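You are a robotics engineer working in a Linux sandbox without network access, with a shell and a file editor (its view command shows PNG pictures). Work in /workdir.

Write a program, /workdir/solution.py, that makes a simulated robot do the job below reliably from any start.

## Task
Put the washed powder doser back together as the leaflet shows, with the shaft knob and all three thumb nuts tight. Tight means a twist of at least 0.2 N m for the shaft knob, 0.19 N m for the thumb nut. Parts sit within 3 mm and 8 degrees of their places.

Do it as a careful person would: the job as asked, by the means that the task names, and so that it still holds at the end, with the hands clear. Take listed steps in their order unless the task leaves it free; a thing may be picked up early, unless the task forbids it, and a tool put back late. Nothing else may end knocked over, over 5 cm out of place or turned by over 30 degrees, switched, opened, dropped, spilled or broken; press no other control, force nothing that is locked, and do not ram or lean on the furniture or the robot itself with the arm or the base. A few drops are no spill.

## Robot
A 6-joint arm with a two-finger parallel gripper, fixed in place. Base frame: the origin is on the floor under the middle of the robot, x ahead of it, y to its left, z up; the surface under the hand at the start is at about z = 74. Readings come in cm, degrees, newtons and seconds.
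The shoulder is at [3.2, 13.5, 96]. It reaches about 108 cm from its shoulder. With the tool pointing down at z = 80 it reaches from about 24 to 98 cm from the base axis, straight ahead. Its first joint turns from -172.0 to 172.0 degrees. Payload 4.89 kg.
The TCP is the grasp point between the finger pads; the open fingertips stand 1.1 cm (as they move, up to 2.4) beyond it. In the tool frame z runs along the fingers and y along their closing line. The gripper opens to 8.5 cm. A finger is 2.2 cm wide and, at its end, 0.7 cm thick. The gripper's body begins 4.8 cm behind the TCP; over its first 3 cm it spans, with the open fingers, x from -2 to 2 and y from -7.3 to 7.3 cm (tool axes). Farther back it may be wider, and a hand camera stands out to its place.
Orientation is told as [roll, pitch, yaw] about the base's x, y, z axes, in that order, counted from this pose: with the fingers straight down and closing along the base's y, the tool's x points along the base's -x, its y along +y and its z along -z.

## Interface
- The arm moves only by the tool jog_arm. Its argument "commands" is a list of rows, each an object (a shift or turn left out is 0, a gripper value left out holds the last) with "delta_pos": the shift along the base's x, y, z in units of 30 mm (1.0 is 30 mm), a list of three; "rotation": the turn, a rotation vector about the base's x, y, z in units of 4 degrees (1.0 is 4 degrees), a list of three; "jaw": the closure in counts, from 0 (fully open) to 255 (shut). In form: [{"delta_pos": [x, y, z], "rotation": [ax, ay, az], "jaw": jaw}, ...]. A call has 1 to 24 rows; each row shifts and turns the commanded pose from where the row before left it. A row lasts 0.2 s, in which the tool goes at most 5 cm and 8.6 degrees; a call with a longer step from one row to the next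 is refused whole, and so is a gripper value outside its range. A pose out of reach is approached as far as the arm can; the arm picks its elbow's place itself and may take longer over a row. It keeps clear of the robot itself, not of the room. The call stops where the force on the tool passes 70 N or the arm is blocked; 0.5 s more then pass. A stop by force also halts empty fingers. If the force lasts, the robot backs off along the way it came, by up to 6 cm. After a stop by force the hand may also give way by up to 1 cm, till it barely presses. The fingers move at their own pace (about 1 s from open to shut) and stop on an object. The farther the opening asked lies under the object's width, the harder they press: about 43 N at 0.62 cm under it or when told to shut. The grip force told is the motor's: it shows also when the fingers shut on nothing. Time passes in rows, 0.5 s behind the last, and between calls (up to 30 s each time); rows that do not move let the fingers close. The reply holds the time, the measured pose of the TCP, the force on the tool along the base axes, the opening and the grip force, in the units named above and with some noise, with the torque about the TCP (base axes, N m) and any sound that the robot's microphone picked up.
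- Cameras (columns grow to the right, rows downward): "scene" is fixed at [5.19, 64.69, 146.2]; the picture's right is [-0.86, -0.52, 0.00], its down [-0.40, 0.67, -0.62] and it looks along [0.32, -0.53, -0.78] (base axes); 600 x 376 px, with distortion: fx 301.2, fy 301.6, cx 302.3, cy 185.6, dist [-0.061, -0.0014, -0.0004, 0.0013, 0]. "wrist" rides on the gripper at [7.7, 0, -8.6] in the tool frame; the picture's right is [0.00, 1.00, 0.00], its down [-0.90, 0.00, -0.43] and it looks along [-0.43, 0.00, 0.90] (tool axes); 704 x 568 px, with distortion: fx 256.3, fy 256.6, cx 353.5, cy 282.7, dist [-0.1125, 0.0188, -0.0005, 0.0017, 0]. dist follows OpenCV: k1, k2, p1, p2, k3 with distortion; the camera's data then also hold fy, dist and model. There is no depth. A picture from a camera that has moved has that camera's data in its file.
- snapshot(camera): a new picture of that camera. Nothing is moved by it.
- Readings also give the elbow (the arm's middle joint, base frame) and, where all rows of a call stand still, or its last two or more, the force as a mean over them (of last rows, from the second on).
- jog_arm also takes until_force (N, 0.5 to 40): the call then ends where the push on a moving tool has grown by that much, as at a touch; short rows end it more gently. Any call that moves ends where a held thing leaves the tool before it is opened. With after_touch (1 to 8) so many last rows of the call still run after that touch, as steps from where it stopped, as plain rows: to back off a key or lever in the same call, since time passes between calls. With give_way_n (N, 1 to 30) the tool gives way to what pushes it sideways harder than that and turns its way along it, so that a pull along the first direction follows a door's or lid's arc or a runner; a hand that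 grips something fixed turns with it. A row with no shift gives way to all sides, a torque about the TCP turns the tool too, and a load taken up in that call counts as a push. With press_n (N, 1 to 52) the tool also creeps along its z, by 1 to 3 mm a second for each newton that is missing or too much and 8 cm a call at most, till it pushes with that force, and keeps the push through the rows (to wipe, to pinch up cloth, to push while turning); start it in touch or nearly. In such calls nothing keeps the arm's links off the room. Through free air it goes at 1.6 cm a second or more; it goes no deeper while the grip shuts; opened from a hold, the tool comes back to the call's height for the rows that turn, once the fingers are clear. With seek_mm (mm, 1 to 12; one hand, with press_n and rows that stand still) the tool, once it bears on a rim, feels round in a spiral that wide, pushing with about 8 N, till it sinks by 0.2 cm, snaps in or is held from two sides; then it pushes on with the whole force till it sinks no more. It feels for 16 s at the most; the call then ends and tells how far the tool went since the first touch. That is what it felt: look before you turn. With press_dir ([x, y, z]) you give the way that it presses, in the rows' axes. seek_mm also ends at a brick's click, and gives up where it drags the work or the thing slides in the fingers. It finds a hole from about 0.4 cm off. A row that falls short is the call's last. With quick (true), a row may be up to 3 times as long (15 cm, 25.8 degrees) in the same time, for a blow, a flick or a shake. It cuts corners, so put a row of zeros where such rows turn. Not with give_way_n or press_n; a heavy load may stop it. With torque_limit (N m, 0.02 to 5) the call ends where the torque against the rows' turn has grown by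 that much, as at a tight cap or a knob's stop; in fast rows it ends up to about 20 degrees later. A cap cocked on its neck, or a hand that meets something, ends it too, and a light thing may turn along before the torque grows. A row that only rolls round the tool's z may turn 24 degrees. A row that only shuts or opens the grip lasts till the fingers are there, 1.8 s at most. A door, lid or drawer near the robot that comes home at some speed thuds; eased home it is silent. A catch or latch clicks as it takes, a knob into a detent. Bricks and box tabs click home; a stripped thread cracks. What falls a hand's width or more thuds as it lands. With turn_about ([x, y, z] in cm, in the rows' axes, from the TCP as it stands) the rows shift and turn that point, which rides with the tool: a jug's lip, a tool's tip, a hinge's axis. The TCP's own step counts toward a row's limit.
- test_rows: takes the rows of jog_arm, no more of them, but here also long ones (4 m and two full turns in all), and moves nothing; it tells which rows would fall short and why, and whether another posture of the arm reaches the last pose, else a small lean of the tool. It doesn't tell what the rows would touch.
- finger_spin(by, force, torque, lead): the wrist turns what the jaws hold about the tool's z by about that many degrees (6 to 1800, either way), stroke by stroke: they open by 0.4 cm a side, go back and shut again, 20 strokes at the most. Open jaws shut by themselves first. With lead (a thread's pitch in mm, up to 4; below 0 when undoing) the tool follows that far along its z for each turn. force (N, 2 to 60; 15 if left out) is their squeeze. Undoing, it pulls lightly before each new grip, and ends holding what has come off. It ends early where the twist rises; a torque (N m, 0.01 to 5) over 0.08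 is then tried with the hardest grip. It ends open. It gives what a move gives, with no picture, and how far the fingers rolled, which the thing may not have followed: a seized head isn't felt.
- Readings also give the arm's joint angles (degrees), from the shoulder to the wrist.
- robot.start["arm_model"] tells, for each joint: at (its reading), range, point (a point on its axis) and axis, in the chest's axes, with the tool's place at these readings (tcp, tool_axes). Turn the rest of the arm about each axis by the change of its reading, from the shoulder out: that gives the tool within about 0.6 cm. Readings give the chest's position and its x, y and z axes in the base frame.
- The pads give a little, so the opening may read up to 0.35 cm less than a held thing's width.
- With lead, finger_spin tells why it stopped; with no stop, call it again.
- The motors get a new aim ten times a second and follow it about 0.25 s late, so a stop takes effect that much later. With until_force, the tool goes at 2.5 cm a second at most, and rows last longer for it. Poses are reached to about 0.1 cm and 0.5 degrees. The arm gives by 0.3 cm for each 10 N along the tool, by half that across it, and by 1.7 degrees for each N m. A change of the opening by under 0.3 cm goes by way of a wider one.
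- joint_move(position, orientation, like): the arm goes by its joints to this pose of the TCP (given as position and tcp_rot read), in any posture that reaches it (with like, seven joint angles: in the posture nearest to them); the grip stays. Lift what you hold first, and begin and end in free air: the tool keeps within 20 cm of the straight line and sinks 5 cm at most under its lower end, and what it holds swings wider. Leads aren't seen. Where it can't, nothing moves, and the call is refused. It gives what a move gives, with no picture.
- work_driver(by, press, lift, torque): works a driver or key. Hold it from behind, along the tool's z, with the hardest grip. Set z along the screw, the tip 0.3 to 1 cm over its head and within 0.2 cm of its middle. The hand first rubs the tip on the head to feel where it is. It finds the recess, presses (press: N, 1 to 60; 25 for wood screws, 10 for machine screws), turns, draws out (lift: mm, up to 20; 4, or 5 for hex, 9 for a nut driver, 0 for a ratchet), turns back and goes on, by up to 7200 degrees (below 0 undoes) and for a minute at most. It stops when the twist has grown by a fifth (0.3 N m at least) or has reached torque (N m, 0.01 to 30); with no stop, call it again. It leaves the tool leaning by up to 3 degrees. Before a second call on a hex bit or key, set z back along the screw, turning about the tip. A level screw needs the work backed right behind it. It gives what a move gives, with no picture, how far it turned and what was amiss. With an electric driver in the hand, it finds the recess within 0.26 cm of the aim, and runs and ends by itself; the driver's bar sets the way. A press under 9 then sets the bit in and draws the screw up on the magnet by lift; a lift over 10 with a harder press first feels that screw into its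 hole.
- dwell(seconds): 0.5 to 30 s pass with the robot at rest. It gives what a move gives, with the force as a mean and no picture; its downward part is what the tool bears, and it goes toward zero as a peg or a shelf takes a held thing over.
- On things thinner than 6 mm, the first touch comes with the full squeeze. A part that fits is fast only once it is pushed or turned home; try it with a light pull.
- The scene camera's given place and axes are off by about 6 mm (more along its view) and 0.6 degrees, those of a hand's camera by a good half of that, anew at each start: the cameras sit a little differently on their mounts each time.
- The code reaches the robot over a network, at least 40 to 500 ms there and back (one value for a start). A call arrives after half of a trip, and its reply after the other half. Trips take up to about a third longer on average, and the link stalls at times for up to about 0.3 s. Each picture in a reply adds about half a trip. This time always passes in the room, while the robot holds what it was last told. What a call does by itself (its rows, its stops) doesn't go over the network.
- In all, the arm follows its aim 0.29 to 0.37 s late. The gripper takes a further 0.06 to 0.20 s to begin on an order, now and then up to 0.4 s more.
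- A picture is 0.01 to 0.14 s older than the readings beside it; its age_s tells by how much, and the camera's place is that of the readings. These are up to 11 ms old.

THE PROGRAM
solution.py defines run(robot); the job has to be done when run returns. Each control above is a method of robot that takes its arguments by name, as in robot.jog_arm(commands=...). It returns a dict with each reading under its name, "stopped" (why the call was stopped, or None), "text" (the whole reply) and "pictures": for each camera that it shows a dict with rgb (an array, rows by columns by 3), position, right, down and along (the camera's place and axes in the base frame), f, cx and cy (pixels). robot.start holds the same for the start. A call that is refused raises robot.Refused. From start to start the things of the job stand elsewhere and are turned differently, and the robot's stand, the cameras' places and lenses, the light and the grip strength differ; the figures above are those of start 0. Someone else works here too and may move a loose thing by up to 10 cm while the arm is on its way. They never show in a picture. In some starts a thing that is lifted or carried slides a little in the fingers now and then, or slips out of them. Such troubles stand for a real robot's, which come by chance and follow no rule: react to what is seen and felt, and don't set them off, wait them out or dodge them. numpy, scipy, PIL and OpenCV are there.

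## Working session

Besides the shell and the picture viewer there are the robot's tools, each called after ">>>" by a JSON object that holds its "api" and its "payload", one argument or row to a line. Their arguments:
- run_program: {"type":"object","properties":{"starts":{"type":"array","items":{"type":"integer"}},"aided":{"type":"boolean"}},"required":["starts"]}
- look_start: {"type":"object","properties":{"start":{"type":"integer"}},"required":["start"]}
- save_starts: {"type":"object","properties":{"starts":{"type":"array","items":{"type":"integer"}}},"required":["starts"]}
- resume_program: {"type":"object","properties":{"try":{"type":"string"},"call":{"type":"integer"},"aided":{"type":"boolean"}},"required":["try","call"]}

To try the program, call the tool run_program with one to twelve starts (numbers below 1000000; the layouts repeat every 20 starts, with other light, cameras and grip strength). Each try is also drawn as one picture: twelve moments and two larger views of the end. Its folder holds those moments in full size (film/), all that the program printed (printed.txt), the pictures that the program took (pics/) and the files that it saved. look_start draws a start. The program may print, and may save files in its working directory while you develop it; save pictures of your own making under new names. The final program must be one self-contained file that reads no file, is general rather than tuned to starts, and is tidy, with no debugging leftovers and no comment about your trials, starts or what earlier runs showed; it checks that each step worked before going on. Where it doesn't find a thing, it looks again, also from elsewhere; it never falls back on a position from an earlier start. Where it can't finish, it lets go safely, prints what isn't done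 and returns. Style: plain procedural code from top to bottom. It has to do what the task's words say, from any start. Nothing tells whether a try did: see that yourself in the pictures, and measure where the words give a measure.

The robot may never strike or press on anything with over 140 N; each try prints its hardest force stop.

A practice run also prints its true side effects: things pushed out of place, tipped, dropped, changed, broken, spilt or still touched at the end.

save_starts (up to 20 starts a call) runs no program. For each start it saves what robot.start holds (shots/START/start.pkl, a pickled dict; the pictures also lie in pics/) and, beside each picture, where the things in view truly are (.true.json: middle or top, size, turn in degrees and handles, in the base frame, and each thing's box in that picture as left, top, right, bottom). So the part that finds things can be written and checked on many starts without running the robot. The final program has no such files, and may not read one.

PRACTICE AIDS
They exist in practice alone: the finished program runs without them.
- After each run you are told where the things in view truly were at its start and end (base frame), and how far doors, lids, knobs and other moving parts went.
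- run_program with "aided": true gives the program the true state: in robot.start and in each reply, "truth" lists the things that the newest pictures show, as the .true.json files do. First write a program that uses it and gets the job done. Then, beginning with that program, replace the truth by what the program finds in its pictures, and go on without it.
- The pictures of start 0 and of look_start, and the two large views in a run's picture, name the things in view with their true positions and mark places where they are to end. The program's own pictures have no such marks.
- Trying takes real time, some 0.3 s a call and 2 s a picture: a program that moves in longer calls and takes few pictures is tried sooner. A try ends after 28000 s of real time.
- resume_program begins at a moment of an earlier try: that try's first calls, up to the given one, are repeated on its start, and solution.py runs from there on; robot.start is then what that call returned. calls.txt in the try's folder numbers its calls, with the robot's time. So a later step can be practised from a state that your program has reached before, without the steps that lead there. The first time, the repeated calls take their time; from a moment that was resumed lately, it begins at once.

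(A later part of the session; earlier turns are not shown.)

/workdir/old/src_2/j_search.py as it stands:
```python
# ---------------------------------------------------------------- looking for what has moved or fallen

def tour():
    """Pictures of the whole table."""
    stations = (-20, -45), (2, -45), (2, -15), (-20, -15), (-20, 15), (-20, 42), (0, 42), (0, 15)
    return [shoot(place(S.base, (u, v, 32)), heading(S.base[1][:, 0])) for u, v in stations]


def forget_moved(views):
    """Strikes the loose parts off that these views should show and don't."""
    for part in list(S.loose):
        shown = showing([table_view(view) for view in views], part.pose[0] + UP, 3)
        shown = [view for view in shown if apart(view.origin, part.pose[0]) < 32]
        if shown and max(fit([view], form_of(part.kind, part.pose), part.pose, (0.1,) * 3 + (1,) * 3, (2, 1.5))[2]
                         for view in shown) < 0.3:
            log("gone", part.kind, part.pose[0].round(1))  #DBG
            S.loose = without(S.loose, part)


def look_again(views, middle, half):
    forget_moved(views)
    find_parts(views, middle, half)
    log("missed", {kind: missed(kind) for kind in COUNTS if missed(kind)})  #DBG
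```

```bash
cd /workdir; cat src/f_plan.py src/g_seat.py src/g_turn.py
```

```text
# ---------------------------------------------------------------- room for the gripper

def lathe(*profile, at=(0, 0)):
    """Points on the skin of a round body, given as (radius, height) pairs."""
    rings = []
    for a, b in zip(np.array(profile, float), profile[1:]):
        for radius, z in np.linspace(a, b, int(np.linalg.norm(b - a) / 0.45) + 2):
            angles = np.linspace(0, 2 * np.pi, int(radius * 18) + 1, endpoint=False)
            rings.append(np.c_[at[0] + radius * np.cos(angles), at[1] + radius * np.sin(angles), z + 0 * angles])
    return np.vstack(rings)


def block(*spans):
    return box_corners(*[np.linspace(low, high, int((high - low) / 0.5) + 2) for low, high in spans])


BODIES = {
    "white disc": lathe((7.2, 0), (7.2, 1), (1.6, 1), (1.6, 2.6), (0, 2.6)),
    "blue disc": lathe((7.2, 0), (7.2, 0.8), (1.6, 0.8), (1.6, 2.2), (0, 2.2)),
    "ring": lathe((1.6, 0), (1.6, 1.2), (1, 1.2)),
    "sleeve": lathe((1.6, 0), (1.6, 4.6), (1.3, 4.6)),
    "knob": lathe((1.4, 0), (1.64, 0.9), (1.64, 2.2), (0, 2.2)),
    "nut": lathe((0.87, 0), (1.2, 0.45), (1.2, 1.6), (0, 1.6)),
    "wiper": np.r_[block((-4.35, 4.35), (-1.1, 1.1), (0, 1.2)), block((0.4, 4), (-0.15, 0.15), (-1.2, 0))],
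    "bridge": block((-11.6, 11.6), (-2.2, 2.2), (0, 1)),
    "hopper": lathe((1.6, 0), (1.6, 2.8), (2, 2.9), (4.5, 7.1), (4.6, 11.3), (4.3, 11.3)),
    "screen": lathe((4.2, 0), (4.2, 0.5), (0.7, 0.5), (0.7, 3), (0, 3)),
    "lid": lathe((4.7, 0), (4.7, 1), (1.05, 1), (1.05, 3.1), (0, 3.1)),
    "doser": np.vstack([
        block((-8.5, 8.5), (-12.5, 12.5), (3.6, 4)), lathe((7.4, 4.5), (0.9, 4.5), (0.9, 10.4), (0.4, 11.6)),
        lathe((1, 4), (1, 10.3), (0.4, 12.7), at=WIPER_POST),
        *[lathe((0.8, 4), (0.8, 11.2), (0.4, 11.2), (0.4, 13.2), at=at) for at in BRIDGE_POSTS],
        *[lathe((0.9, 0), (0.9, 3.5), at=at) for at in rectangle(7.2, 11.2)]]),
}
HEIGHTS = {kind: body[:, 2].max() for kind, body in BODIES.items()}
EITHER_WAY_UP = ("sleeve", "ring", "bridge")

# The ways in which a part can lie on the table, as turns from upright; the first is its usual one.
LIES = {**{kind: [(0, 0, 0), (0, 14, 0)] for kind in BODIES},
        **{kind: [(0, 0, 0), (0, 90, 0)] for kind in ("sleeve", "ring")},
        "nut": [(0, 0, 0), (0, 50, 0), (0, 90, 0), (0, 180, 0)],
        "knob": [(0, 0, 0), (0, 75, 0), (0, 180, 0)],
        "hopper": [(0, 0, 0), (0, 67, 0), (0, 90, 0), (0, 180, 0)],
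        "wiper": [(0, -14, 0), (52, 0, 0), (-52, 0, 0), (90, 0, 0), (-90, 0, 0), (180, 0, 0), (0, 90, 0)]}
MIDDLES = {kind: (body.min(0) + body.max(0)) / 2 for kind, body in BODIES.items()}


def resting(kind, R, at, level=TABLE):
    """The pose of a part that is turned like this and rests on the level, its middle over at."""
    body = BODIES[kind] @ R.T
    return np.r_[at[:2] - (body.min(0) + body.max(0))[:2] / 2, level - body[:, 2].min()], R


def standing(pose):
    return tilt_of(pose[1]) < 30


def normalised(kind, pose):
    """The same pose, told with the right side up where the part has none."""
    if kind in EITHER_WAY_UP and pose[1][2, 2] < -0.1:
        return compose(pose, (HEIGHTS[kind] * UP, turn([180, 0, 0])))
    return pose


def form_of(part):
    return (SHAPES if standing(part.pose) else WHOLES)[part.kind]


def middle_of(part):
    return place(part.pose, MIDDLES[part.kind])


def without(parts, part):
    return [other for other in parts if other is not part]


def solid(mask, size):
    return cv2.morphologyEx(mask.astype(np.uint8), cv2.MORPH_OPEN, np.ones((size, size))) > 0


def table_grid():
    """Cells over all the table: in the doser's frame, and in the robot's."""
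    local = plan_grid((0, 0), 68, 0.4)
    return local, S.base[0][:2] + local @ S.base[1][:2, :2].T


def map_table(views):
    """Notes the table's outline, and points on the leaflet behind the doser."""
    local, grid = table_grid()
    table, seen = fused([table_view(view) for view in views], grid, TABLE, "table")
    S.table = Delaunay(cv2.convexHull(grid[solid(table > 0.7, 12)].astype(np.float32))[:, 0])
    leaflet = solid((cv2.medianBlur(table, 5) < 0.4) & seen & (local[..., 0] > 9), 24)
    for strip, line in zip(leaflet[::3], local[::3]):
        if strip.any() and abs(line[0, 1]) < 62:
            u, v = line[strip.argmax()]
            slope = [(u + 0.45 * z + back, v, z) for z in range(28) for back in range(0, 28 - z, 2)]
            S.leaflet = np.r_[S.leaflet, place(S.base, slope)]


def map_holders(views):
    """Notes points on the black holders; what is known of them gives way where three of these views show the place."""
    views, (_, grid), points = [table_view(view) for view in views], table_grid(), []
    vacant = cv2.erode((S.table.find_simplex(grid) >= 0).astype(np.uint8), np.ones((15, 15))) > 0
    for part in S.loose:
        for core in place(part.pose, CORES[part.kind]) if part.kind != "wiper" else ():
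            vacant &= np.linalg.norm(grid - core[:2], axis=-1) > FEET[part.kind] + 0.6
    for z in TABLE + np.arange(0.6, 3.7, 0.5):
        black = solid((fused(views, grid, z, "holder")[0] > 0.8) & vacant, 3)
        points.append(np.c_[grid[black], np.full(black.sum(), z)])
    old, new = S.holders, np.vstack(points)
    if len(old):
        old, new = old[times_seen(views, old) < 3], new[times_seen(views, new) >= 3]
    S.holders = np.r_[old, new]


def times_seen(views, points):
    return sum(sees(view, project(view, points)).astype(int) for view in views)


def obstacles(but=None):
    things = [place(part.pose, BODIES[part.kind]) for part in S.loose + S.fitted if part is not but]
    return np.vstack([place(S.base, BODIES["doser"]), S.leaflet, S.holders, *things])


def unhidden(views, middle, but=None):
    """The views without the places where a known thing may hide a part that has its middle here."""
    points = surroundings(obstacles(but), middle, middle[2] + 1)[0]
    return [masked(view, points, 0.4) for view in views]


def surroundings(points, middle, lowest=TABLE):
    """The obstacles that the gripper can meet near middle, and the tall ones that the wrist can meet."""
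    near = (np.linalg.norm(points[:, :2] - middle[:2], axis=1) < 26) & (points[:, 2] > lowest)
    return points[near], points[points[:, 2] > TABLE + 4][::3]


def gripper_boxes(width, opening):
    """The gripper between two openings, as boxes (low and high corner) on one side of the tool."""
    inner, outer, tip = width / 2, opening / 2, tip_depth(width)
    return np.array([[(-1.1, inner, -30), (1.1, outer + 0.8, tip)],
                     [(-1.35, inner, -30), (1.35, outer + 1.5, tip - 1.5)],
                     [(-1.95, inner, -30), (1.95, outer + 3.05, tip - 3.6)],
                     [(-2, 0, -30), (2, min(outer + 4.5, 7.3), -4.8)],
                     [(-3.9, 0, -30), (3.9, 4.3, -6.3)],
                     [(0, 0, -30), (10.2, 2.3, -7.3)]])


def box_feet(tool, boxes):
    """The lowest level of each box."""
    up = tool[1][2]
    return tool[0][2] + (boxes[:, :, ::2] * up[::2]).min(1).sum(1) - abs(up[1]) * boxes[:, 1, 1]


def clearance(tool, boxes, scene):
    """The least gap around gripper and wrist as they come into this pose, from above or along the fingers."""
    points, tall = scene
    feet = box_feet(tool, boxes) - TABLE
    gap = min(feet[1:].min(), np.inf if feet[0] > 0.1 else -2)
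    for joint in wrist_joints(*tool):
        gap = min(gap, joint[2] - TABLE - 7, np.linalg.norm(tall - joint, axis=1).min() - 7)
    for rise in (0, 1.2, 2.5, 4, 6) if tool[1][2, 2] > -0.995 else (0,):
        local = (points - tool[0] - rise * UP) @ tool[1]
        local[:, 1] = np.abs(local[:, 1])
        local = local[(local[:, 2] < 4.5) & (local[:, 1] < 9.5) & (np.abs(local[:, 0] - 3) < 9.5)]
        for low, high in boxes if len(local) else ():
            beyond = np.maximum(low - local, local - high)
            gap = min(gap, (np.linalg.norm(np.maximum(beyond, 0), axis=1) + np.minimum(beyond.max(1), 0)).min())
    return gap


def ease(tool, grip, spare, scene, enough, headroom):
    """How well the gripper fits into this pose, opened by spare: up to enough, and below 0 where it touches."""
    if not (reachable(*tool) and reachable(*above(tool, headroom))):
        return -np.inf
    gap = clearance(tool, gripper_boxes(grip.width, grip.width + spare), scene)
    return min(gap, enough) + 3 * min(gap - 0.1, 0)


def best_of(options):
    """The option whose first item is the greatest."""
    return max(options, key=lambda option: option[0], default=(-np.inf, None))


# ---------------------------------------------------------------- choosing a grip

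# For each part: the width that the fingers close on, and the height of their tips over the part's foot.
GRIPS = {"white disc": (3.2, 1.25), "blue disc": (3.2, 1.0), "ring": (3.2, 0.2), "sleeve": (3.2, 3.3),
         "knob": (3.4, 0.9), "nut": (2.4, 0.45), "wiper": (2.2, 0.25), "bridge": (0.96, 0.2),
         "hopper": (0.45, 8.8), "screen": (1.36, 1.3), "lid": (2.1, 1.35)}
SCREWED = ("knob", "nut")
LEANS = (0, -12, 12, -24, 24, -36, 36)


def grip_spots(kind, lean):
    """Where on a part the fingers may close: x, y, the tool's yaw, the width, and what speaks against it."""
    yaws, width = range(0, 360, 60 if kind == "knob" else 15), GRIPS[kind][0]
    if kind == "bridge":
        beside_hole = [(0, y, yaw, width, 0) for y in (-1.72, 1.72) for yaw in (0, 180) if lean == 0]
        return beside_hole + [(x, 0, yaw, 4.4, 0.05 + 0.02 * abs(x)) for x in (-2.7, 0, 2.7) for yaw in (0, 180)]
    if kind == "wiper":
        return [(x, 0, yaw, width, 0.05 * abs(x + 1)) for x in (-2, -1, 0, 1, 2, 3) for yaw in (0, 180)]
    if kind == "hopper":
        return [(*about_z(yaw)[:2, 1] * side, yaw, width, 0) for yaw in yaws for side in (-4.38, 4.38)]
    return [(*about_z(yaw)[:2, 0] * off, yaw, width, 0.3 * abs(off)) for yaw in yaws
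            for off in ((0,) if kind in SCREWED else (0, -0.55, 0.55))]


def upright_grips(kind, leans):
    """The grips on a standing part: the tool's pose in its frame, the width, and what speaks against each."""
    for lean in leans:
        edge = 0.7 * np.clip(lean / 25, -1, 1)
        z = GRIPS[kind][1] + (1.1 - abs(edge)) * np.sin(np.radians(abs(lean)))
        for x, y, yaw, width, cost in grip_spots(kind, lean):
            R = tool_axes(yaw, lean)
            yield SimpleNamespace(pose=(np.array([x, y, z]) - R @ (edge, 0, tip_depth(width)), R),
                                  width=width, cost=cost + 0.008 * abs(lean), lie=turn(LIES[kind][0]))


def ranked(part, grips, points):
    """The grips that the part can be taken with where it lies, the best first, each with its rating."""
    scene, options, best = surroundings(points, part.pose[0], TABLE + 0.1), [], -np.inf
    for grip in grips:
        if 0.75 - grip.cost > best - 0.4:
            tool = compose(part.pose, grip.pose)
            rating = ease(tool, grip, SPARE, scene, 0.75, 6) - grip.cost - 0.0005 * abs(twist(*tool))
            options, best = options + [(rating, grip)], max(best, rating)
    return sorted([option for option in options if option[0] > -2], key=lambda option: -option[0])


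def seat_scene(seat, but=None):
    return surroundings(obstacles(but), seat[0], seat[0][2] - 1.5)


def plan_setting(kind, grip, seat, scene):
    """The best of the ways in which a part that is held in this grip sits alike on its seat: rating and pose."""
    options, count = [], 24 if kind == "knob" else SIDES.get(kind, 24)
    for k in range(count):
        pose = compose(seat, level_pose(0, 0, 0, 360 * k / count))
        tool = compose(pose, grip.pose)
        rating = ease(tool, grip, 0.55, scene, 0.5, ENTRIES[kind] + 1)
        options.append((rating - 0.0005 * abs(twist(*tool) - 160 * (kind in SCREWED)), pose))
    return best_of(options)


def plan_grip(part, seat):
    """The grip with the most room both where a standing part is and at its seat: its rating and the grip."""
    scene, best = seat_scene(seat, part), (-np.inf, None)
    for rating, grip in ranked(part, upright_grips(part.kind, (0,) if part.kind in SCREWED else LEANS), obstacles(part)):
        if rating + 0.4 < best[0]:
            break
        best = best_of([best, (rating + plan_setting(part.kind, grip, seat, scene)[0], grip)])
    return best


def way_out(part):
    """The least level shift that takes a part clear of what hangs over it."""
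    body, (points, _) = place(part.pose, BODIES[part.kind]), surroundings(obstacles(part), part.pose[0])
    beside = cKDTree(points)
    overhead = cKDTree(points[points[:, 2] > body[:, 2].max() + 0.3][:, :2].reshape(-1, 2))
    room = min(0.3, beside.query(body)[0].min()) - 0.05
    for length in np.arange(0, 9, 0.75):
        for way in [about_z(angle)[:, 0] for angle in range(0, 360, 20)] if length else [0 * UP]:
            if overhead.query((body + length * way)[:, :2], distance_upper_bound=0.55)[0].min() > 0.55 and all(
                    beside.query(body + t * way, distance_upper_bound=1)[0].min() > room
                    for t in np.arange(0.4, length + 0.4, 0.4)):
                return length * way
    return 0 * UP


# ---------------------------------------------------------------- where the parts belong

ORDER = (["white disc", "ring"] + ["sleeve"] * 6
         + ["blue disc", "knob", "wiper", "nut", "bridge", "nut", "nut", "hopper", "screen", "lid"])

# How far over its seat a part first meets the doser.
ENTRIES = {"white disc": 7.2, "ring": 4.6, "sleeve": 1.0, "blue disc": 3.4, "knob": 1.2, "wiper": 2.4,
           "nut": 1.2, "bridge": 2.0, "hopper": 2.9, "screen": 4.0, "lid": 0.7}


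def fitted(kind):
    return [part for part in S.fitted if part.kind == kind]


def within_reach(seat):
    """The seat of a knob or nut, leaned toward the robot as far as the arm needs to work along its axis."""
    axis = unit(np.cross(seat[0] - S.pivot, UP))
    for lean in np.arange(0, 12, 0.5):
        pose = seat[0] + 0.8 * (UP - turn(lean * axis) @ UP), turn(lean * axis) @ seat[1]
        if stretch(*above(compose(pose, (3 * UP, FINGERS_DOWN)), 2.3)) < 80.9:
            break
    return pose


def seat_of(kind):
    """The pose in which the next part of this kind belongs."""
    done = len(fitted(kind))
    if kind == "sleeve":
        return compose(fitted("white disc")[0].pose, level_pose(*POCKETS[done], 0))
    if kind == "blue disc":
        return above(fitted("white disc")[0].pose, 3.8)
    if kind in ("screen", "lid"):
        return above(fitted("hopper")[0].pose, 7.3 if kind == "screen" else 10.6)
    if kind == "nut":
        return within_reach(compose(S.base, level_pose(*(WIPER_POST, *BRIDGE_POSTS)[done], 12.2 if done else 11.7)))
    if kind == "knob":
        return within_reach(compose(S.base, level_pose(0, 0, 10.6)))
    return compose(S.base, {
        "white disc": level_pose(0, 0, 4.6), "ring": level_pose(0, 0, 7.2),
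        "wiper": level_pose(WIPER_POST[0], WIPER_POST[1] + WIPER_HOLE, 10.5, -90),
        "bridge": level_pose(*HOPPER_SEAT, 11.2, 90), "hopper": level_pose(*HOPPER_SEAT, 9.4)}[kind])


# ---------------------------------------------------------------- righting a part, or bringing it within reach

# The heights on a round part's axis at which it can be gripped when it lies.
WAISTS = {"sleeve": (3.5, 2.3), "ring": (0.6,), "nut": (1.0,), "knob": (1.5,), "hopper": (10.2,)}


def laying_pose(pose, grip):
    """The tool's pose for setting a part down in this pose, with the fingertips just off the table."""
    tool = compose(pose, grip.pose)
    return above(tool, max(0, TABLE + 0.2 - box_feet(tool, gripper_boxes(grip.width, grip.width))[0]))


def rising_axes(kind, R):
    """The axes of a lying part of which one should be turned upward next."""
    if kind == "wiper":
        return [R[:, 2] if abs(R[2, 0]) > 0.7 else -R[:, 0]]
    if kind not in WAISTS:
        return []
    if R[2, 2] < -0.7:
        return [R @ about_z(yaw)[:, 0] for yaw in range(0, 360, 30)]
    return [R[:, 2], -R[:, 2]] if kind in EITHER_WAY_UP else [R[:, 2]]


def lying_grips(kind, pose, tipping):
    """The grips across a lying part, each with the lie in which it is set down: a quarter turn on, or the same."""
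    for axis in rising_axes(kind, pose[1]):
        closing = unit(np.cross(axis, UP))
        top, across = np.cross(closing, axis), closing @ pose[1]
        lie = turn(closing * (np.degrees(np.arccos(axis[2])) - (0 if tipping else 90))) @ pose[1]
        if kind == "wiper":
            width = 2.2 * abs(across[1]) + 1.2 * abs(across[2])
            points = [(x, 0, 0.6) for x in ((-1, 1) if abs(pose[1][2, 0]) > 0.7 else (-2.2,))]
            lie = about_z(heading(lie[:, 0])) @ turn(LIES[kind][0]) if lie[2, 2] > 0.9 else lie
        else:
            width, sides = GRIPS[kind][0], (-4.44, 4.44) if kind == "hopper" else (0,)
            heights = [HEIGHTS[kind] - z if axis @ pose[1][:, 2] < -0.5 else z for z in WAISTS[kind]]
            points = [z * UP + side * across for z in heights for side in sides]
        for lean, side, point, edge, depth in product((35, 42, 49, 56) if tipping else (0, -20, 20, -40, 40), (1, -1),
                                                      points, (0, -0.6, 0.6), (1.2, 0.7, 0.35)):
            fingers = turn(-lean * closing) @ -top
            R = np.c_[np.cross(side * closing, fingers), side * closing, fingers]
            tool = place(pose, point) - R @ (edge, 0, tip_depth(width) - depth), R
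            grip = SimpleNamespace(pose=compose(invert(pose), tool), width=width, lie=lie)
            laid = resting(kind, lie, (0, 0))
            laying = laying_pose(laid, grip)
            fall = laying[0][2] - compose(laid, grip.pose)[0][2]
            room = box_feet(laying, gripper_boxes(width, width + SPARE))[1:].min() - TABLE
            grip.cost = 0.3 * abs(edge) + 0.4 * (1.2 - depth) + fall + (0 if tipping else 0.9 + 0.004 * abs(lean))
            if room > 0.6:
                yield grip


def free_spots(points, near):
    """Places on the table with room around them, well within reach."""
    grid = plan_grid(S.pivot, 78, 3)
    reach = np.linalg.norm(grid - S.pivot[:2], axis=-1)
    usable = np.all([S.table.find_simplex(grid + edge) >= 0 for edge in six_round(9)], 0) & (reach > 40) & (reach < 76)
    room = cKDTree(points[:, :2]).query(grid)[0]
    score = usable * (10 + np.minimum(room, 14) - 0.05 * np.linalg.norm(grid - near[:2], axis=-1))
    return [np.r_[grid[cell], TABLE] for _, cell in peaks_of(score, grid, 0, 10, 4)]


def plan_laying(part, grip, lie):
    """Where to set a part down in this lie so that it is easy to take again: the rating and its pose."""
    points, options, best = obstacles(part), [], (-np.inf, None)
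    beside = cKDTree(points[:, :2])
    for rank, spot in enumerate(free_spots(points, part.pose[0])):
        scene = surroundings(points, spot)
        for yaw in range(0, 360, 30):
            pose = resting(part.kind, about_z(yaw) @ lie, spot)
            tool, room = laying_pose(pose, grip), beside.query(place(pose, BODIES[part.kind])[:, :2])[0].min()
            options.append((ease(tool, grip, SPARE, scene, 0.5, 4) + min(room - 2, 0)
                            - 0.02 * rank - 0.0005 * abs(twist(*tool)), pose))
    for rating, pose in sorted(options, key=lambda option: -option[0]):
        if rating < best[0] + 0.25:
            break
        if not standing(normalised(part.kind, pose)):
            laid = SimpleNamespace(kind=part.kind, pose=pose)
            grips = sorted(lying_grips(part.kind, pose, True), key=lambda grip: grip.cost)
            rating += best_of(ranked(laid, grips, points))[0] - 0.75 + min([grip.cost for grip in grips] + [2])
        best = best_of([best, (rating, pose)])
    return best


def plan_detour(part, seat):
    """How to set a part down elsewhere, nearer to standing if it lies: the rating, the grip and the new pose."""
    if standing(part.pose):
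        grips = list(upright_grips(part.kind, LEANS + (-48, 48)))
    else:
        grips = [*lying_grips(part.kind, part.pose, True), *lying_grips(part.kind, part.pose, False)]
    best = -np.inf, None, None
    for rating, grip in ranked(part, sorted(grips, key=lambda grip: grip.cost), obstacles(part))[:8]:
        if rating + 0.2 < best[0]:
            break
        laying, pose = plan_laying(part, grip, grip.lie)
        best = best_of([best, (rating + laying, grip, pose)])
    rating, grip, pose = best
    if grip and standing(part.pose):
        rating = min(rating, plan_grip(SimpleNamespace(kind=part.kind, pose=pose), seat)[0])
    return rating, grip, pose
```

```bash
cd /workdir; cat src/h_hand.py src/j_search.py
```

```text
# ---------------------------------------------------------------- getting about

def hang(R):
    """How far the gripper or what it holds reaches under the TCP."""
    depth = -box_feet((0 * UP, R), gripper_boxes(0, S.width)).min()
    if S.held is None:
        return depth
    return max(depth, -(place(invert(S.grip.pose), BODIES[S.held.kind]) @ R[2]).min())


def go(*poses, step=4.0):
    """Goes through the poses and comes to rest in free air."""
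    move(*poses, step=min(step, 2.5) if S.held else step, rest=2)
    steady()


def travel(goal):
    """Goes to the goal over the top of everything on the table."""
    start, corners = S.aim, []
    if apart(S.p, goal[0]) > 1.5 or np.linalg.norm(turn_vector(goal[1] @ S.R.T)) > 8:
        top = max([TABLE + 13.2] + [place(part.pose, BODIES[part.kind])[:, 2].max() for part in S.fitted + S.loose])
        least = top + 1.5 + max(hang(R) for _, R in poses_between(start, goal, 50))
        boxes, points = gripper_boxes(0, S.width), obstacles()
        tall = points[points[:, 2] > TABLE + 10]
        for height in np.arange(least, max(least, TABLE + 32) + 4, 4):
            ends = [pulled_in(above(pose, max(0, height - pose[0][2]))) for pose in (start, goal)]
            if all(clearance(pose, boxes, surroundings(tall, pose[0])) > 1 for pose in poses_between(*ends, 4)[1:-1]):
                break
        corners = [pose for pose, end in zip(ends, (start, goal)) if pose[0][2] > end[0][2] + 0.3]
    go(*corners, goal)


def shoot(point, yaw, lean=0.0):
    """A picture with the camera at this point, or as near to it as reach and room allow."""
    p, R = camera_at(point, yaw, lean)
    outward = unit((p - S.pivot) * [1, 1, 0])
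    p = p + outward * max(0, 32 - apart(p - 24.2 * R[:, 2], S.pivot))
    pose, points = pulled_in((p, R)), obstacles()
    excess = twist(*pose) - np.clip(twist(*pose), -160, 160)
    pose = pose[0], pose[1] @ about_z(excess)
    while clearance(pose, gripper_boxes(0, S.width), surroundings(points, pose[0])) < 1.5:
        pose = pulled_in(above(pose, 2))
    travel(pose)
    return look()


def views_around(point, height, sides=(-110, 0, 110)):
    """Pictures of this point from several sides, counted from the robot's."""
    yaws = [heading(point - S.pivot) + side for side in sides]
    return [shoot(point + about_z(yaw) @ (-0.45 * height, 0, height), yaw) for yaw in yaws]


# ---------------------------------------------------------------- taking and leaving a part

def remeasure(part, views):
    """Measures a loose part anew; False if the last view doesn't show it where it was."""
    views, form = unhidden(views, place(part.pose, MIDDLES[part.kind] + HEIGHTS[part.kind] / 3 * UP), part), form_of(part)
    pose = fit(views, form, part.pose, part.slack, (7, 4, 2.5, 1.5))[0]
    support = fit(views[-1:], form, pose, np.divide(part.slack, 20), (1.5,))[2]
    log("remeasure", part.kind, (pose[0] - part.pose[0]).round(2), turn_vector(pose[1] @ part.pose[1].T).round(1), round(support, 2))  #DBG
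    if support > 0.35:
        part.pose = pose
    return support > 0.35


def depth_in(kind, grip):
    """How far the gripper has to draw back from this grip till the fingers are clear of the part."""
    local = place(invert(grip.pose), BODIES[kind])
    return tip_depth(grip.width) - local[np.abs(local[:, 0]) < 1.5, 2].min()


def holding():
    return S.held is not None and 0.45 * S.grip.width < S.width < S.grip.width + 0.6


def let_go(spare):
    """Opens a little and draws the fingers back from the held part."""
    open_to(max(S.width, S.grip.width) + spare)
    distance = depth_in(S.held.kind, S.grip) + 1
    S.held = None
    clear = pulled_in(backed(S.aim, distance))
    go(clear, pulled_in(above(clear, max(1, 7 - distance))), step=1.5)


def take(part, grip):
    """Grips a loose part and lifts it clear."""
    kind, views, clear = part.kind, [], depth_in(part.kind, grip)
    log("take", kind, part.pose[0].round(1), "tilt", round(tilt_of(part.pose[1])), "grip", grip.pose[0].round(2), round(grip.width, 2), "lean", round(tilt_of(compose(part.pose, grip.pose)[1] @ FINGERS_DOWN)))  #DBG
    S.focus = part.pose[0]
    if part.slack == FREE:
        views = views_around(middle_of(part), 16 + 0.7 * HEIGHTS[kind], (-70, 70))
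    for way_there, distance in ((travel, clear + 10), (go, clear + 2.5)):
        way_there(pulled_in(backed(compose(part.pose, grip.pose), distance)))
        open_to(grip.width + SPARE)
        views.append(look())
        if not remeasure(part, views):
            S.loose = without(S.loose, part)
            raise Hitch("it isn't where it was")
    tool = compose(part.pose, grip.pose)
    go(backed(tool, clear + 0.6))
    way = tool[1][:, 2]
    advance(way, (tool[0] - S.aim[0]) @ way, 6)
    log("down", (S.p - tool[0]).round(2), S.force)  #DBG
    S.held, S.grip, S.loose = part, SimpleNamespace(**vars(grip)), without(S.loose, part)
    if (tool[0] - S.p) @ way > 0.4:
        let_go(SPARE)
        raise Hitch("the fingers met something on their way down")
    jog([jaw_row(0)])
    jog([row()] * 2)
    log("shut", S.width, S.reply["finger_force"], (S.p - tool[0]).round(2), S.force)  #DBG
    if not holding():
        let_go(SPARE)
        raise Hitch("the fingers didn't close on it")
    view = look()
    if part.slack != FREE and standing(part.pose):
        remeasure(part, [view])
    S.grip.pose = compose(invert(part.pose), view.tool)
    log("grip", (S.grip.pose[0] - grip.pose[0]).round(2), turn_vector(S.grip.pose[1] @ grip.pose[1].T).round(1))  #DBG
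    shift = way_out(part)
    if shift.any():
        log("way out", shift.round(1))  #DBG
        advance(UP, 0.3, 15)
        advance(unit(shift), np.linalg.norm(shift), 12)
    if advance(UP, 3.5, 15) and holding():
        let_go(SPARE)
        raise Hitch("it is caught under something")
    if not holding():
        raise Hitch("it slipped out of the fingers")


def lay_down(pose):
    """Sets the held part down on the table in this pose."""
    part, tool = S.held, laying_pose(pose, S.grip)
    S.focus = None
    travel(above(tool, 3))
    if not holding():
        raise Hitch("it slipped out of the fingers")
    advance(-UP, 3.1, 4, 0.3)
    log("laid", part.kind, pose[0].round(1), "tilt", round(tilt_of(pose[1])), (S.p - tool[0]).round(2), S.width)  #DBG
    S.focus = pose[0]
    let_go(SPARE)
    if not inspect(part.kind, pose):
        raise Hitch("it didn't stay where it was set down")


# ---------------------------------------------------------------- looking for what has moved or fallen

# For each part: a colour that it has however it lies, and the radius of the patch that it makes.
PATCHES = {"white disc": ("plain", 6), "blue disc": ("blue", 6), "ring": ("red", 1), "sleeve": ("plain", 1.6),
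           "knob": ("plain", 1.3), "wiper": ("green", 1), "nut": ("yellow", 1), "bridge": ("plain", 2),
           "hopper": ("plain", 4), "screen": ("plain", 3.6), "lid": ("yellow", 4)}


def tour():
    """Pictures of the whole table; every tour takes them from other places."""
    stations = [(-20, -45), (2, -45), (2, -15), (-20, -15), (-20, 15), (-20, 42), (0, 42), (0, 15)]
    if S.tours % 2:
        stations = [(-14, -56), (22, -45), (20, -15), (-10, -28), (-26, 0), (-10, 28), (20, 18), (22, 45), (-14, 54)]
    yaw = heading(S.base[1][:, 0]) + (0, 0, 70, -70)[S.tours % 4]
    S.tours += 1
    return [shoot(place(S.base, (u, v, 32 + 6 * (u > 10))), yaw) for u, v in stations]


def forget_moved(views):
    """Strikes the loose parts off that these views should show and don't."""
    for part in list(S.loose):
        near = [view for view in showing(views, middle_of(part), 4) if apart(view.origin, part.pose[0]) < 32]
        fits = [fit([view], form_of(part), part.pose, (0.1,) * 3 + (1,) * 3, (2, 1.5))
                for view in showing(unhidden(near, middle_of(part), part), middle_of(part), 3)]
        if fits and max(support for _, _, support, _ in fits) < 0.3:
            log("gone", part.kind, part.pose[0].round(1))  #DBG
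            S.loose = without(S.loose, part)


def blinded(views, kind):
    """The views without the known things that have this part's colour."""
    colour = PATCHES[kind][0]
    alike = [place(part.pose, BODIES[part.kind]) for part in S.loose + S.fitted if PATCHES[part.kind][0] == colour]
    known = obstacles() if colour == "plain" else np.vstack([S.leaflet, *alike])
    return [masked(view, known, 0.6) for view in views]


def strange_patches(kind, views, middle, half):
    """Places where something has this part's colour and isn't one of the known things, the likeliest first."""
    (colour, radius), views, grid = PATCHES[kind], blinded(views, kind), plan_grid(middle, half, 0.4)
    far = np.linalg.norm(plan_grid((0, 0), 0.4 * round(radius * 3.5 + 7), 0.4), axis=-1)
    levels, scores = TABLE + min(radius, HEIGHTS[kind] / 2) + np.array([0, 1.5, 3, 4.5, 6.5]), []
    for z in levels:
        values, seen = fused(views, grid, z, colour)
        inside, share = mean_under(values, seen, far < radius)
        around = spread(values, far > 1.4 * radius + 1) / (far > 1.4 * radius + 1).sum()
        scores.append((inside - around) * ramp(share, 0.2, 0.9) - 0.02 * (z - levels[0]))
    score = np.max(scores, 0) * (S.table.find_simplex(grid) >= 0)
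    return [np.r_[grid[cell], levels[np.argmax(scores, 0)[cell]]]
            for _, cell in peaks_of(score, grid, 0.3, max(3, 1.5 * radius), 6)]


def guessed_lies(kind, views, point):
    """Middles and turns to try: every lie at this point, and those near it that cover the part's colour best."""
    (colour, radius), body = PATCHES[kind], BODIES[kind][::len(BODIES[kind]) // 70] - MIDDLES[kind]
    maps = [np.where(view.free > 0, colour_map(view, colour), np.uint8(110)) for view in blinded(views, kind)]
    spots, guesses = plan_grid(point, 0.6 * radius + 0.6, 0.1 * radius + 0.1).reshape(-1, 2), []
    for lie in LIES[kind]:
        options = []
        for yaw in range(0, 360, 24) if lie[1] % 180 or kind in ("wiper", "bridge") else (0, 20, 40):
            R = about_z(yaw) @ turn(lie)
            lowest = place(resting(kind, R, point), MIDDLES[kind])[2]
            middles = np.c_[spots, np.full(len(spots), lowest if point[2] < lowest + 1 else point[2])]
            cover = sum(sample(values, project(view, middles[:, None] + body @ R.T)).mean(1)
                        for view, values in zip(views, maps))
            options.append((cover.max(), (middles[cover.argmax()], R)))
            guesses.append((middles.mean(0), R))
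        guesses += [guess for _, guess in sorted(options, key=lambda option: -option[0])[:4]]
    return guesses


def rate_lie(kind, views, middle, R):
    """Fits a part that has its middle here and is turned like this: how well, if it is a new one, and its pose."""
    pose, _, support, count = fit(views, WHOLES[kind], (middle - R @ MIDDLES[kind], R), (1, 1, 1, 20, 20, 20),
                                  (9, 6, 3.5, 2, 1.5))
    gap = place(pose, BODIES[kind])[:, 2].min() - TABLE
    new = all(np.linalg.norm(place(pose, MIDDLES[kind]) - middle_of(part)) > 1.2 for part in S.loose + S.fitted)
    return new * support * min(1, count / 50) - 0.3 * np.clip(gap - 0.15, 0, 0.3) - 0.5 * max(0, -gap - 0.15), pose


def recognise(kind, views, middle, R):
    """How a part lies that is seen about here: the support that the pictures give it, and its pose."""
    guesses, views = [(middle, R)] + guessed_lies(kind, views, middle), unhidden(views, middle)
    options = [rate_lie(kind, views, *guess) for guess in guesses]
    rolls = [(0, 0, 0), (180, 0, 0)] + [(0, 0, 20), (0, 0, 40)] * (SIDES.get(kind) == 6)
    rolls += [(90, 0, 0), (-90, 0, 0), (0, 0, 180), (0, 180, 0)] * (kind == "wiper")
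    for (_, pose), roll in product(sorted(options, key=lambda option: -option[0])[:3], rolls):
        options.append(rate_lie(kind, views, place(pose, MIDDLES[kind]), pose[1] @ turn(roll)))
    support, pose = best_of(options)
    log("recognise", kind, middle.round(1), "->", place(pose, MIDDLES[kind]).round(1), "tilt", round(tilt_of(pose[1])), round(support, 2))  #DBG
    return support, normalised(kind, pose)


def inspect(kind, pose):
    """Looks closely at what seems to be a part of this kind, and notes it as loose if it is one."""
    middle = place(pose, MIDDLES[kind])
    views = views_around(middle, 16 + 2 * PATCHES[kind][1])
    support, pose = recognise(kind, views, middle, pose[1])
    if support < 0.7 and apart(place(pose, MIDDLES[kind]), middle) > 1:
        support, pose = recognise(kind, views, place(pose, MIDDLES[kind]), pose[1])
    part = SimpleNamespace(kind=kind, pose=pose, slack=FREE)
    if tilt_of(pose[1]) < 8 and abs(pose[0][2] - TABLE) < 0.3 and kind != "wiper":
        part.pose, part.slack = level_pose(*pose[0][:2], TABLE, heading(pose[1][:, 0])), table_slack(kind)
    if support > 0.55:
        S.loose.append(part)
    return support > 0.55


def hunt(kind, views, middle, half):
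    """Follows up all that these views show of a part that is missed, the surest signs first."""
    upright = [(place(pose, MIDDLES[kind]), pose[1]) for _, pose in spot(kind, views, middle, half)
               if not any(overlap(kind, pose, part) for part in S.loose + S.fitted)]
    doubts = []
    for point, R in upright[:4] + [(point, np.eye(3)) for point in strange_patches(kind, views, middle, half)]:
        if missed(kind):
            support, pose = recognise(kind, showing(views, point, 3), point, R)
            if support > 0.7:
                inspect(kind, pose)
            elif support > 0.25:
                doubts.append((support, pose))
    for _, pose in sorted(doubts, key=lambda doubt: -doubt[0])[:3]:
        if missed(kind):
            inspect(kind, pose)


def look_again(views, middle, half):
    """Brings the list of loose parts up to date by these views."""
    forget_moved(views)
    for kind in COUNTS:
        if missed(kind):
            hunt(kind, views, middle, half)
    if not any(missed(kind) for kind in ("knob", "wiper")):
        map_holders(views)
    log("missed", {kind: missed(kind) for kind in COUNTS if missed(kind)})  #DBG
```

```bash
cd /workdir; cat src/k_fit.py src/z_run.py
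```

```text
# ---------------------------------------------------------------- screwing

TIGHT = {"knob": 0.2, "nut": 0.19}
PITCH = 0.125


def roll_rows(angle, pace):
    """Rows that turn the tool about its own axis, clockwise from above."""
    count = max(1, int(np.ceil(abs(angle) / pace)))
    return [row(rotation=S.aim[1][:, 2] * angle / count)] * count


def start_thread(seat):
    """Turns the held knob or nut onto its stud; a light pull tells whether the thread has taken it."""
    move(above(S.aim, -0.15))
    grip, angle = compose(invert(seat), S.aim), min(300, twist(*S.aim) + 155)
    poses = [compose(compose(seat, level_pose(0, 0, 0, -a)), grip) for a in np.linspace(0, angle, int(angle / 8) + 2)]
    stopped = jog([row(b[0] - a[0], turn_vector(b[1] @ a[1].T)) for a, b in zip(poses, poses[1:])] + [row()] * 2)
    log("first turn", stopped, round(angle), S.force, S.reply["wrist_torque"], S.width)  #DBG
    return not stopped and advance(UP, 0.7, 5, 0.1) and holding()


def turning_pose(part):
    """The tool's pose at the start of a stroke on a knob or nut, which sinks as it is turned."""
    width, height = GRIPS[part.kind]
    level = max(0, 0.75 - PITCH * part.turned / 360)
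    p, R = compose(part.pose, ((level + height + tip_depth(width)) * UP, FINGERS_DOWN))
    return p, R @ about_z(twist(p, R) - 160)


def regrip(part):
    """Opens, turns back and takes a new hold of a knob or nut."""
    width = GRIPS[part.kind][0]
    jog([jaw_row(width + 1.1)] + roll_rows(twist(*S.aim) - 160, 23) + [row()])
    steady()
    jog(rows_between(S.aim, turning_pose(part), 0.5) + [row(), jaw_row(0)])
    if abs(S.width - width) > 0.5:
        open_to(width + 1.1)
        move(above(S.aim, 5), step=1.5)
        S.fitted = without(S.fitted, part)
        raise Hitch("it came off its stud")


def torque_in(reply):
    """The twist with which the held thing resists the tool's turn."""
    return -np.dot(reply["wrist_torque"], S.R[:, 2])


def tighten(part):
    """Turns on in small steps till the part is well over tight or the fingers keep slipping."""
    slipped = 0
    for count in range(60):
        if twist(*S.aim) < -155:
            regrip(part)
        jog(roll_rows(3, 3))
        torque = torque_in(S.reply)
        if torque > max(part.torque, TIGHT[part.kind]):
            part.torque = max(part.torque, (torque + torque_in(S.robot.dwell(seconds=0.5))) / 2)
        log("step", round(torque, 2), round(part.torque, 3), S.width, round(twist(*S.aim)), S.reply.get("heard", ""))  #DBG
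        slipped += 3 * (slipped > 0 or torque > 0.14)
        if part.torque > TIGHT[part.kind] + 0.1 or slipped > 130 or count > 15 and not slipped:
            break
    return slipped > 0


def is_tight(part):
    return part.kind not in SCREWED or part.torque > TIGHT[part.kind] + 0.03


def screw_down(part):
    """Runs a started knob or nut down its thread, stroke by stroke, and tightens it."""
    tries = 0
    for _ in range(14):
        regrip(part)
        start = twist(*S.aim)
        stopped = jog(roll_rows(315, 15 if part.turned > 1700 else 23) + [row()], torque_limit=0.12)
        part.turned += start - twist(*S.aim)
        log("stroke", bool(stopped), round(part.turned), S.force, S.reply["wrist_torque"], S.width, S.reply["finger_force"])  #DBG
        if stopped or part.turned > 2800:
            tries += tighten(part)
        if is_tight(part) or tries > 2:
            break
    open_to(GRIPS[part.kind][0] + 1.1)
    go(pulled_in(above(S.aim, 7)), step=1.5)
    log("screwed", part.kind, round(part.torque, 3), round(part.turned))  #DBG


def screw_again(part):
    """Comes back to a knob or nut that is on its stud and not tight yet."""
    open_to(GRIPS[part.kind][0] + 1.1)
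    travel(pulled_in(above(turning_pose(part), 5)))
    go(above(turning_pose(part), 2.2))
    screw_down(part)
    if not is_tight(part):
        raise Hitch("it doesn't get tight")


# ---------------------------------------------------------------- fitting a part

SEATED = {**SHAPES, "screen": shape(circle(0.68, 3, 3, LIGHT), circle(4.2, 0.5, 0.5, DARK))}


def measure_in_hand(view, trusted):
    """Measures the held part in the fingers, and notes its new place there if it has slid."""
    origin, axes = compose(invert(view.tool), (view.origin, view.axes))
    views = [SimpleNamespace(**{**vars(view), "origin": origin, "axes": axes})]
    form, held = SHAPES[S.held.kind], invert(S.grip.pose)
    fits = [fit(views, form, held, (0.3, 0.3, 0.3, 0, 3, 3), (7, 4, 2.5, 1.5))]
    if fits[0][2] < 0.55:
        pads = (tip_depth(S.width) - 0.5) * UP
        for x, z, pitch in product((-0.5, 0, 0.5), (0, 0.6), (-10, 0, 10)):
            slid = compose((pads + (x, 0, z) - turn([0, pitch, 0]) @ pads, turn([0, pitch, 0])), held)
            fits.append(fit(views, form, slid, (0.3, 0.1, 0.3, 0, 6, 1), (7, 4, 2.5, 1.5)))
    pose, _, support, _ = max(fits, key=lambda result: result[2] + 0.15 * (result is fits[0]))
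    change = np.r_[pose[0] - held[0], turn_vector(pose[1] @ held[1].T)]
    slid = (np.abs(change) > (0.12, 0.15, 0.35, 3.5, 3.5, 1.2)).any()
    log("in hand", change.round(2), round(support, 2), "w", S.width, "SLID" * int(slid))  #DBG
    if support > 0.45 and (trusted or slid):
        S.grip.pose = invert(pose)


def measure_stack(view):
    """Measures how the white disc is turned, by its empty pockets and the sleeves in the others."""
    disc, filled = fitted("white disc")[0], len(fitted("sleeve"))
    form = shape(*[circle(1.645, 0.1, 0.9, PALE, at, True) for at in POCKETS[filled:]],
                 *[circle(radius, 4.57, 4.57, LIGHT, at, radius < 1.5)
                   for at in POCKETS[:filled] for radius in (1.6, 1.37)])
    pose, _, support, _ = fit([view], form, disc.pose, (0.1, 0.1, 0, 0, 0, 3))
    log("stack", place(invert(S.base), pose[0]).round(2), round(heading(pose[1][:, 0]) - heading(S.base[1][:, 0]), 2), round(support, 2))  #DBG
    if support > 0.4:
        disc.pose = disc.pose[0], pose[1]


def push_home(kind, tool):
    """Lowers the held part onto its seat, more firmly and feeling round where it snags; tells whether it got there."""
    met = advance(-UP, S.aim[0][2] - tool[0][2] + 0.7, 6 if kind == "wiper" else 8, 0.3)
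    log("lowered", met, (S.p - tool[0]).round(2), S.force, S.reply["wrist_torque"])  #DBG
    if S.p[2] - tool[0][2] > (0.5 if kind == "wiper" else 0.2):
        met = advance(-UP, S.p[2] - tool[0][2] + 0.8, 9 if kind == "wiper" else 16, 0.15)
        log("pushed", met, (S.p - tool[0]).round(2), S.force, S.reply["wrist_torque"])  #DBG
    if S.p[2] - tool[0][2] > 0.5 and holding():
        jog([row()] * 3, press_n=9 if kind == "wiper" else 12, seek_mm=3, press_dir=[0, 0, -1])
        log("seek", (S.p - tool[0]).round(2), turn_vector(S.R @ tool[1].T).round(1), S.force)  #DBG
        met = advance(-UP, max(0, S.p[2] - tool[0][2]) + 0.8, 8, 0.15)
        log("pushed", met, (S.p - tool[0]).round(2), S.force, S.reply["wrist_torque"])  #DBG
    return met and holding() and S.p[2] - tool[0][2] < 0.5


def is_seated(part, least):
    """Looks whether a part sits where it belongs; a poor picture is followed by others from the side."""
    views = [look()]
    for _ in range(2):
        pose, _, support, _ = fit(views, SEATED[part.kind], part.pose, (0.3, 0.3, 0.3, 0, 0, 3), (7, 4, 2.5, 1.5))
        shift = pose[0] - part.pose[0]
        log("seated", shift.round(2), turn_vector(pose[1] @ part.pose[1].T).round(2), round(support, 2))  #DBG
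        if support > least and np.hypot(*shift[:2]) < 0.3 and shift[2] < 0.5 + 0.5 * (not is_tight(part)):
            if part.kind in ("white disc", "ring", "sleeve"):
                measure_stack(views[0])
            return True
        views = views_around(part.pose[0] + UP, 18, (-70, 70)) if len(views) == 1 else views
    return False


def on_seat(kind, seat):
    return SimpleNamespace(kind=kind, pose=seat, turned=300, torque=0)


def put(seat):
    """Fits the held part on its seat."""
    kind, scene = S.held.kind, seat_scene(seat)
    _, pose = plan_setting(kind, S.grip, seat, scene)
    S.focus = None
    for attempt in range(3 if pose else 0):
        travel(above(compose(pose, S.grip.pose), ENTRIES[kind] + 1.6))
        if not holding():
            raise Hitch("it slipped out of the fingers")
        measure_in_hand(look(), kind == "wiper" or attempt > 0)
        tool = compose(pose, S.grip.pose)
        log("put", kind, attempt, round(ease(tool, S.grip, 0.55, scene, 0.5, ENTRIES[kind]), 2), tool[0].round(2))  #DBG
        if ease(tool, S.grip, 0.55, scene, 0.5, ENTRIES[kind]) < -1.5:
            raise Hitch("it sits badly in the fingers")
        go(above(tool, ENTRIES[kind] + 0.7))
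        if kind in SCREWED:
            met = advance(-UP, ENTRIES[kind] + 0.5, 4, 0.3)
            log("touch", met, (S.p - tool[0]).round(2))  #DBG
            if met and holding() and start_thread(pose):
                break
        elif push_home(kind, tool):
            break
        if advance(UP, tool[0][2] + ENTRIES[kind] + 1.6 - S.aim[0][2], 25) and holding():
            let_go(0.55)
            raise Hitch("it jammed on its way in")
    else:
        raise Hitch("it doesn't go onto its seat")
    part, S.focus = on_seat(kind, seat), seat[0]
    S.fitted.append(part)
    if kind in SCREWED:
        S.held = None
        screw_down(part)
    else:
        let_go(0.55)
    if not (part.turned > 1500 and is_tight(part) or is_seated(part, 0.25)):
        S.fitted = without(S.fitted, part)
        raise Hitch("it doesn't sit where it belongs")


# ---------------------------------------------------------------- the job

def find_doser(start):
    """Finds the doser, first in the pictures at the start, else from other places."""
    views = [make_view(start["pictures"]["scene"]), make_view(start["pictures"]["wrist"], S.width)]
    _, base = best_of(spot_doser(view, (55, -10), 62) for view in views)
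    move((np.r_[S.p[:2], max(S.p[2], TABLE + 39)], S.R))
    places = [S.pivot + 55 * about_z(bearing)[:, 0] for bearing in (0, -45, 45, -90, 90)]
    for middle in ([base[0]] if base else []) + places:
        bearing = heading(middle - S.pivot)
        go(pulled_in(camera_at(np.r_[middle[:2], TABLE] + about_z(bearing) @ (-12, 0, 47), bearing)))
        view = look()
        score, base = spot_doser(view, middle, 45)
        log("doser", round(score, 2))  #DBG
        if score > 0.4:
            S.base = base if base[1][:, 0] @ (base[0] - S.pivot) > 0 else (base[0], base[1] @ about_z(180))
            return view
    raise Hitch("the doser wasn't found")


def survey(start):
    """Measures the doser, sets the hand camera right by it, and finds the parts and fixtures around it."""
    views = [find_doser(start)] + tour()
    for side, back, lean in ((-110, 4, 0), (-60, 13, 25), (0, 4, 0), (60, 13, 25), (110, 4, 0)):
        views.append(shoot(place(S.base, about_z(side) @ (-back, 0, 25)), heading(S.base[1][:, 0]) + side, lean))
    S.base, S.mount, support, _ = fit(views, SHAPES["doser"], S.base, (1, 1, 0, 0, 0, 3),
                                      (16, 12, 8, 5, 3, 2, 1.5), (0.5,) * 6)
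    log("base", S.base[0].round(2), heading(S.base[1][:, 0]).round(2), S.mount.round(3), round(support, 2))  #DBG
    if support < 0.4:
        raise Hitch("the doser couldn't be measured")
    S.calibrated = True
    for view in views:
        view.free = free_of_gripper(view)
    find_parts(views, S.base[0], 66)
    log("missed", {kind: missed(kind) for kind in COUNTS if missed(kind)})  #DBG
    map_table(views)
    map_holders(views)


def free_hand():
    """Sets down on the table what the hand still holds."""
    jog([row()] * 4)
    if holding():
        _, pose = plan_laying(S.held, S.grip, S.grip.lie)
        if pose is None:
            raise Hitch("there is no place to set it down")
        lay_down(pose)
    S.held = None


def regroup(kind, step):
    """After a hitch: frees the hand, and looks what has become of the things where it happened."""
    free_hand()
    S.focus = np.r_[(S.p if S.focus is None else S.focus)[:2], TABLE]
    if len(S.fitted) == step and missed(kind) and apart(S.focus, seat_of(kind)[0]) < 8:
        part = on_seat(kind, seat_of(kind))
        if is_seated(part, 0.45):
            S.fitted.append(part)
        else:
            inspect(kind, above(part.pose, 0.5))
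    look_again(views_around(S.focus, 32), S.focus, 40)


def fit_next(kind):
    """Fits the part of this kind that is easiest to take, or first brings one upright and within reach."""
    if not any(part.kind == kind for part in S.loose):
        look_again(tour(), S.base[0], 66)
    parts = sorted([part for part in S.loose if part.kind == kind], key=lambda part: apart(part.pose[0], S.base[0]))
    if not parts:
        raise Hitch("it wasn't found")
    seat, best = seat_of(kind), (-np.inf, None, None)
    for part in parts:
        if standing(part.pose) and best[0] < 1:
            best = best_of([best, (*plan_grip(part, seat), part)])
    rating, grip, part = best
    log("plan", kind, round(rating, 2))  #DBG
    if rating < 0:
        detour = best_of((*plan_detour(part, seat), part) for part in parts)
        log("detour", round(detour[0], 2))  #DBG
        if detour[0] - 1 > rating:
            _, grip, pose, part = detour
            take(part, grip)
            lay_down(pose)
            return
    if grip is None:
        S.focus = parts[0].pose[0]
        raise Hitch("there is no way to grip it")
    take(part, grip)
    put(seat)


def install(kind):
    """Keeps at one step of the leaflet till it is done."""
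    step, hitches, troubled = len(S.fitted), 0, False
    for _ in range(18):
        try:
            if troubled:
                regroup(kind, step)
            troubled = False
            if len(S.fitted) == step:
                fit_next(kind)
            elif not is_tight(S.fitted[step]):
                screw_again(S.fitted[step])
        except (Hitch, S.robot.Refused) as hitch:
            print(f"{kind}: {hitch}")
            log("HITCH", kind, hitch, S.p.round(1), S.width)  #DBG
            hitches, troubled = hitches + 1, True
        if len(S.fitted) > step and is_tight(S.fitted[step]) and not troubled or hitches > 6:
            break
    if len(S.fitted) == step:
        raise Hitch(f"the {kind} couldn't be fitted")


def stand_clear():
    """Leaves the hand empty and well clear of everything."""
    try:
        free_hand()
    except (Hitch, S.robot.Refused):
        if holding():
            advance(-UP, S.p[2] - TABLE - 3, 4)
            open_to(S.width + SPARE)
    jog(rows_between(S.aim, pulled_in(above(S.aim, max(0, TABLE + 38 - S.aim[0][2]))), 4))


def run(robot):
    S.robot, S.mount, S.calibrated, S.focus, S.tours = robot, np.zeros(6), False, None, 0
    S.loose, S.fitted, S.held, S.leaflet, S.holders = [], [], None, np.empty((0, 3)), np.empty((0, 3))
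    S.pivot = np.add(robot.start["arm_model"]["point"][0], robot.start["chest position"])
    note(robot.start)
    aim_anew()
    try:
        survey(robot.start)
        for kind in ORDER:
            checkpoint()  #DBG
            install(kind)
    except (Hitch, robot.Refused) as hitch:
        print(f"Stopped: {hitch}.")
    checkpoint()  #DBG
    stand_clear()
    undone = [f"the {part.kind} may not be tight" for part in S.fitted if not is_tight(part)]
    undone += [f"the {kind} isn't fitted" for kind in ORDER[len(S.fitted):]]
    print("Not done: " + ", ".join(undone) + "." if undone else "The doser is assembled.")
```

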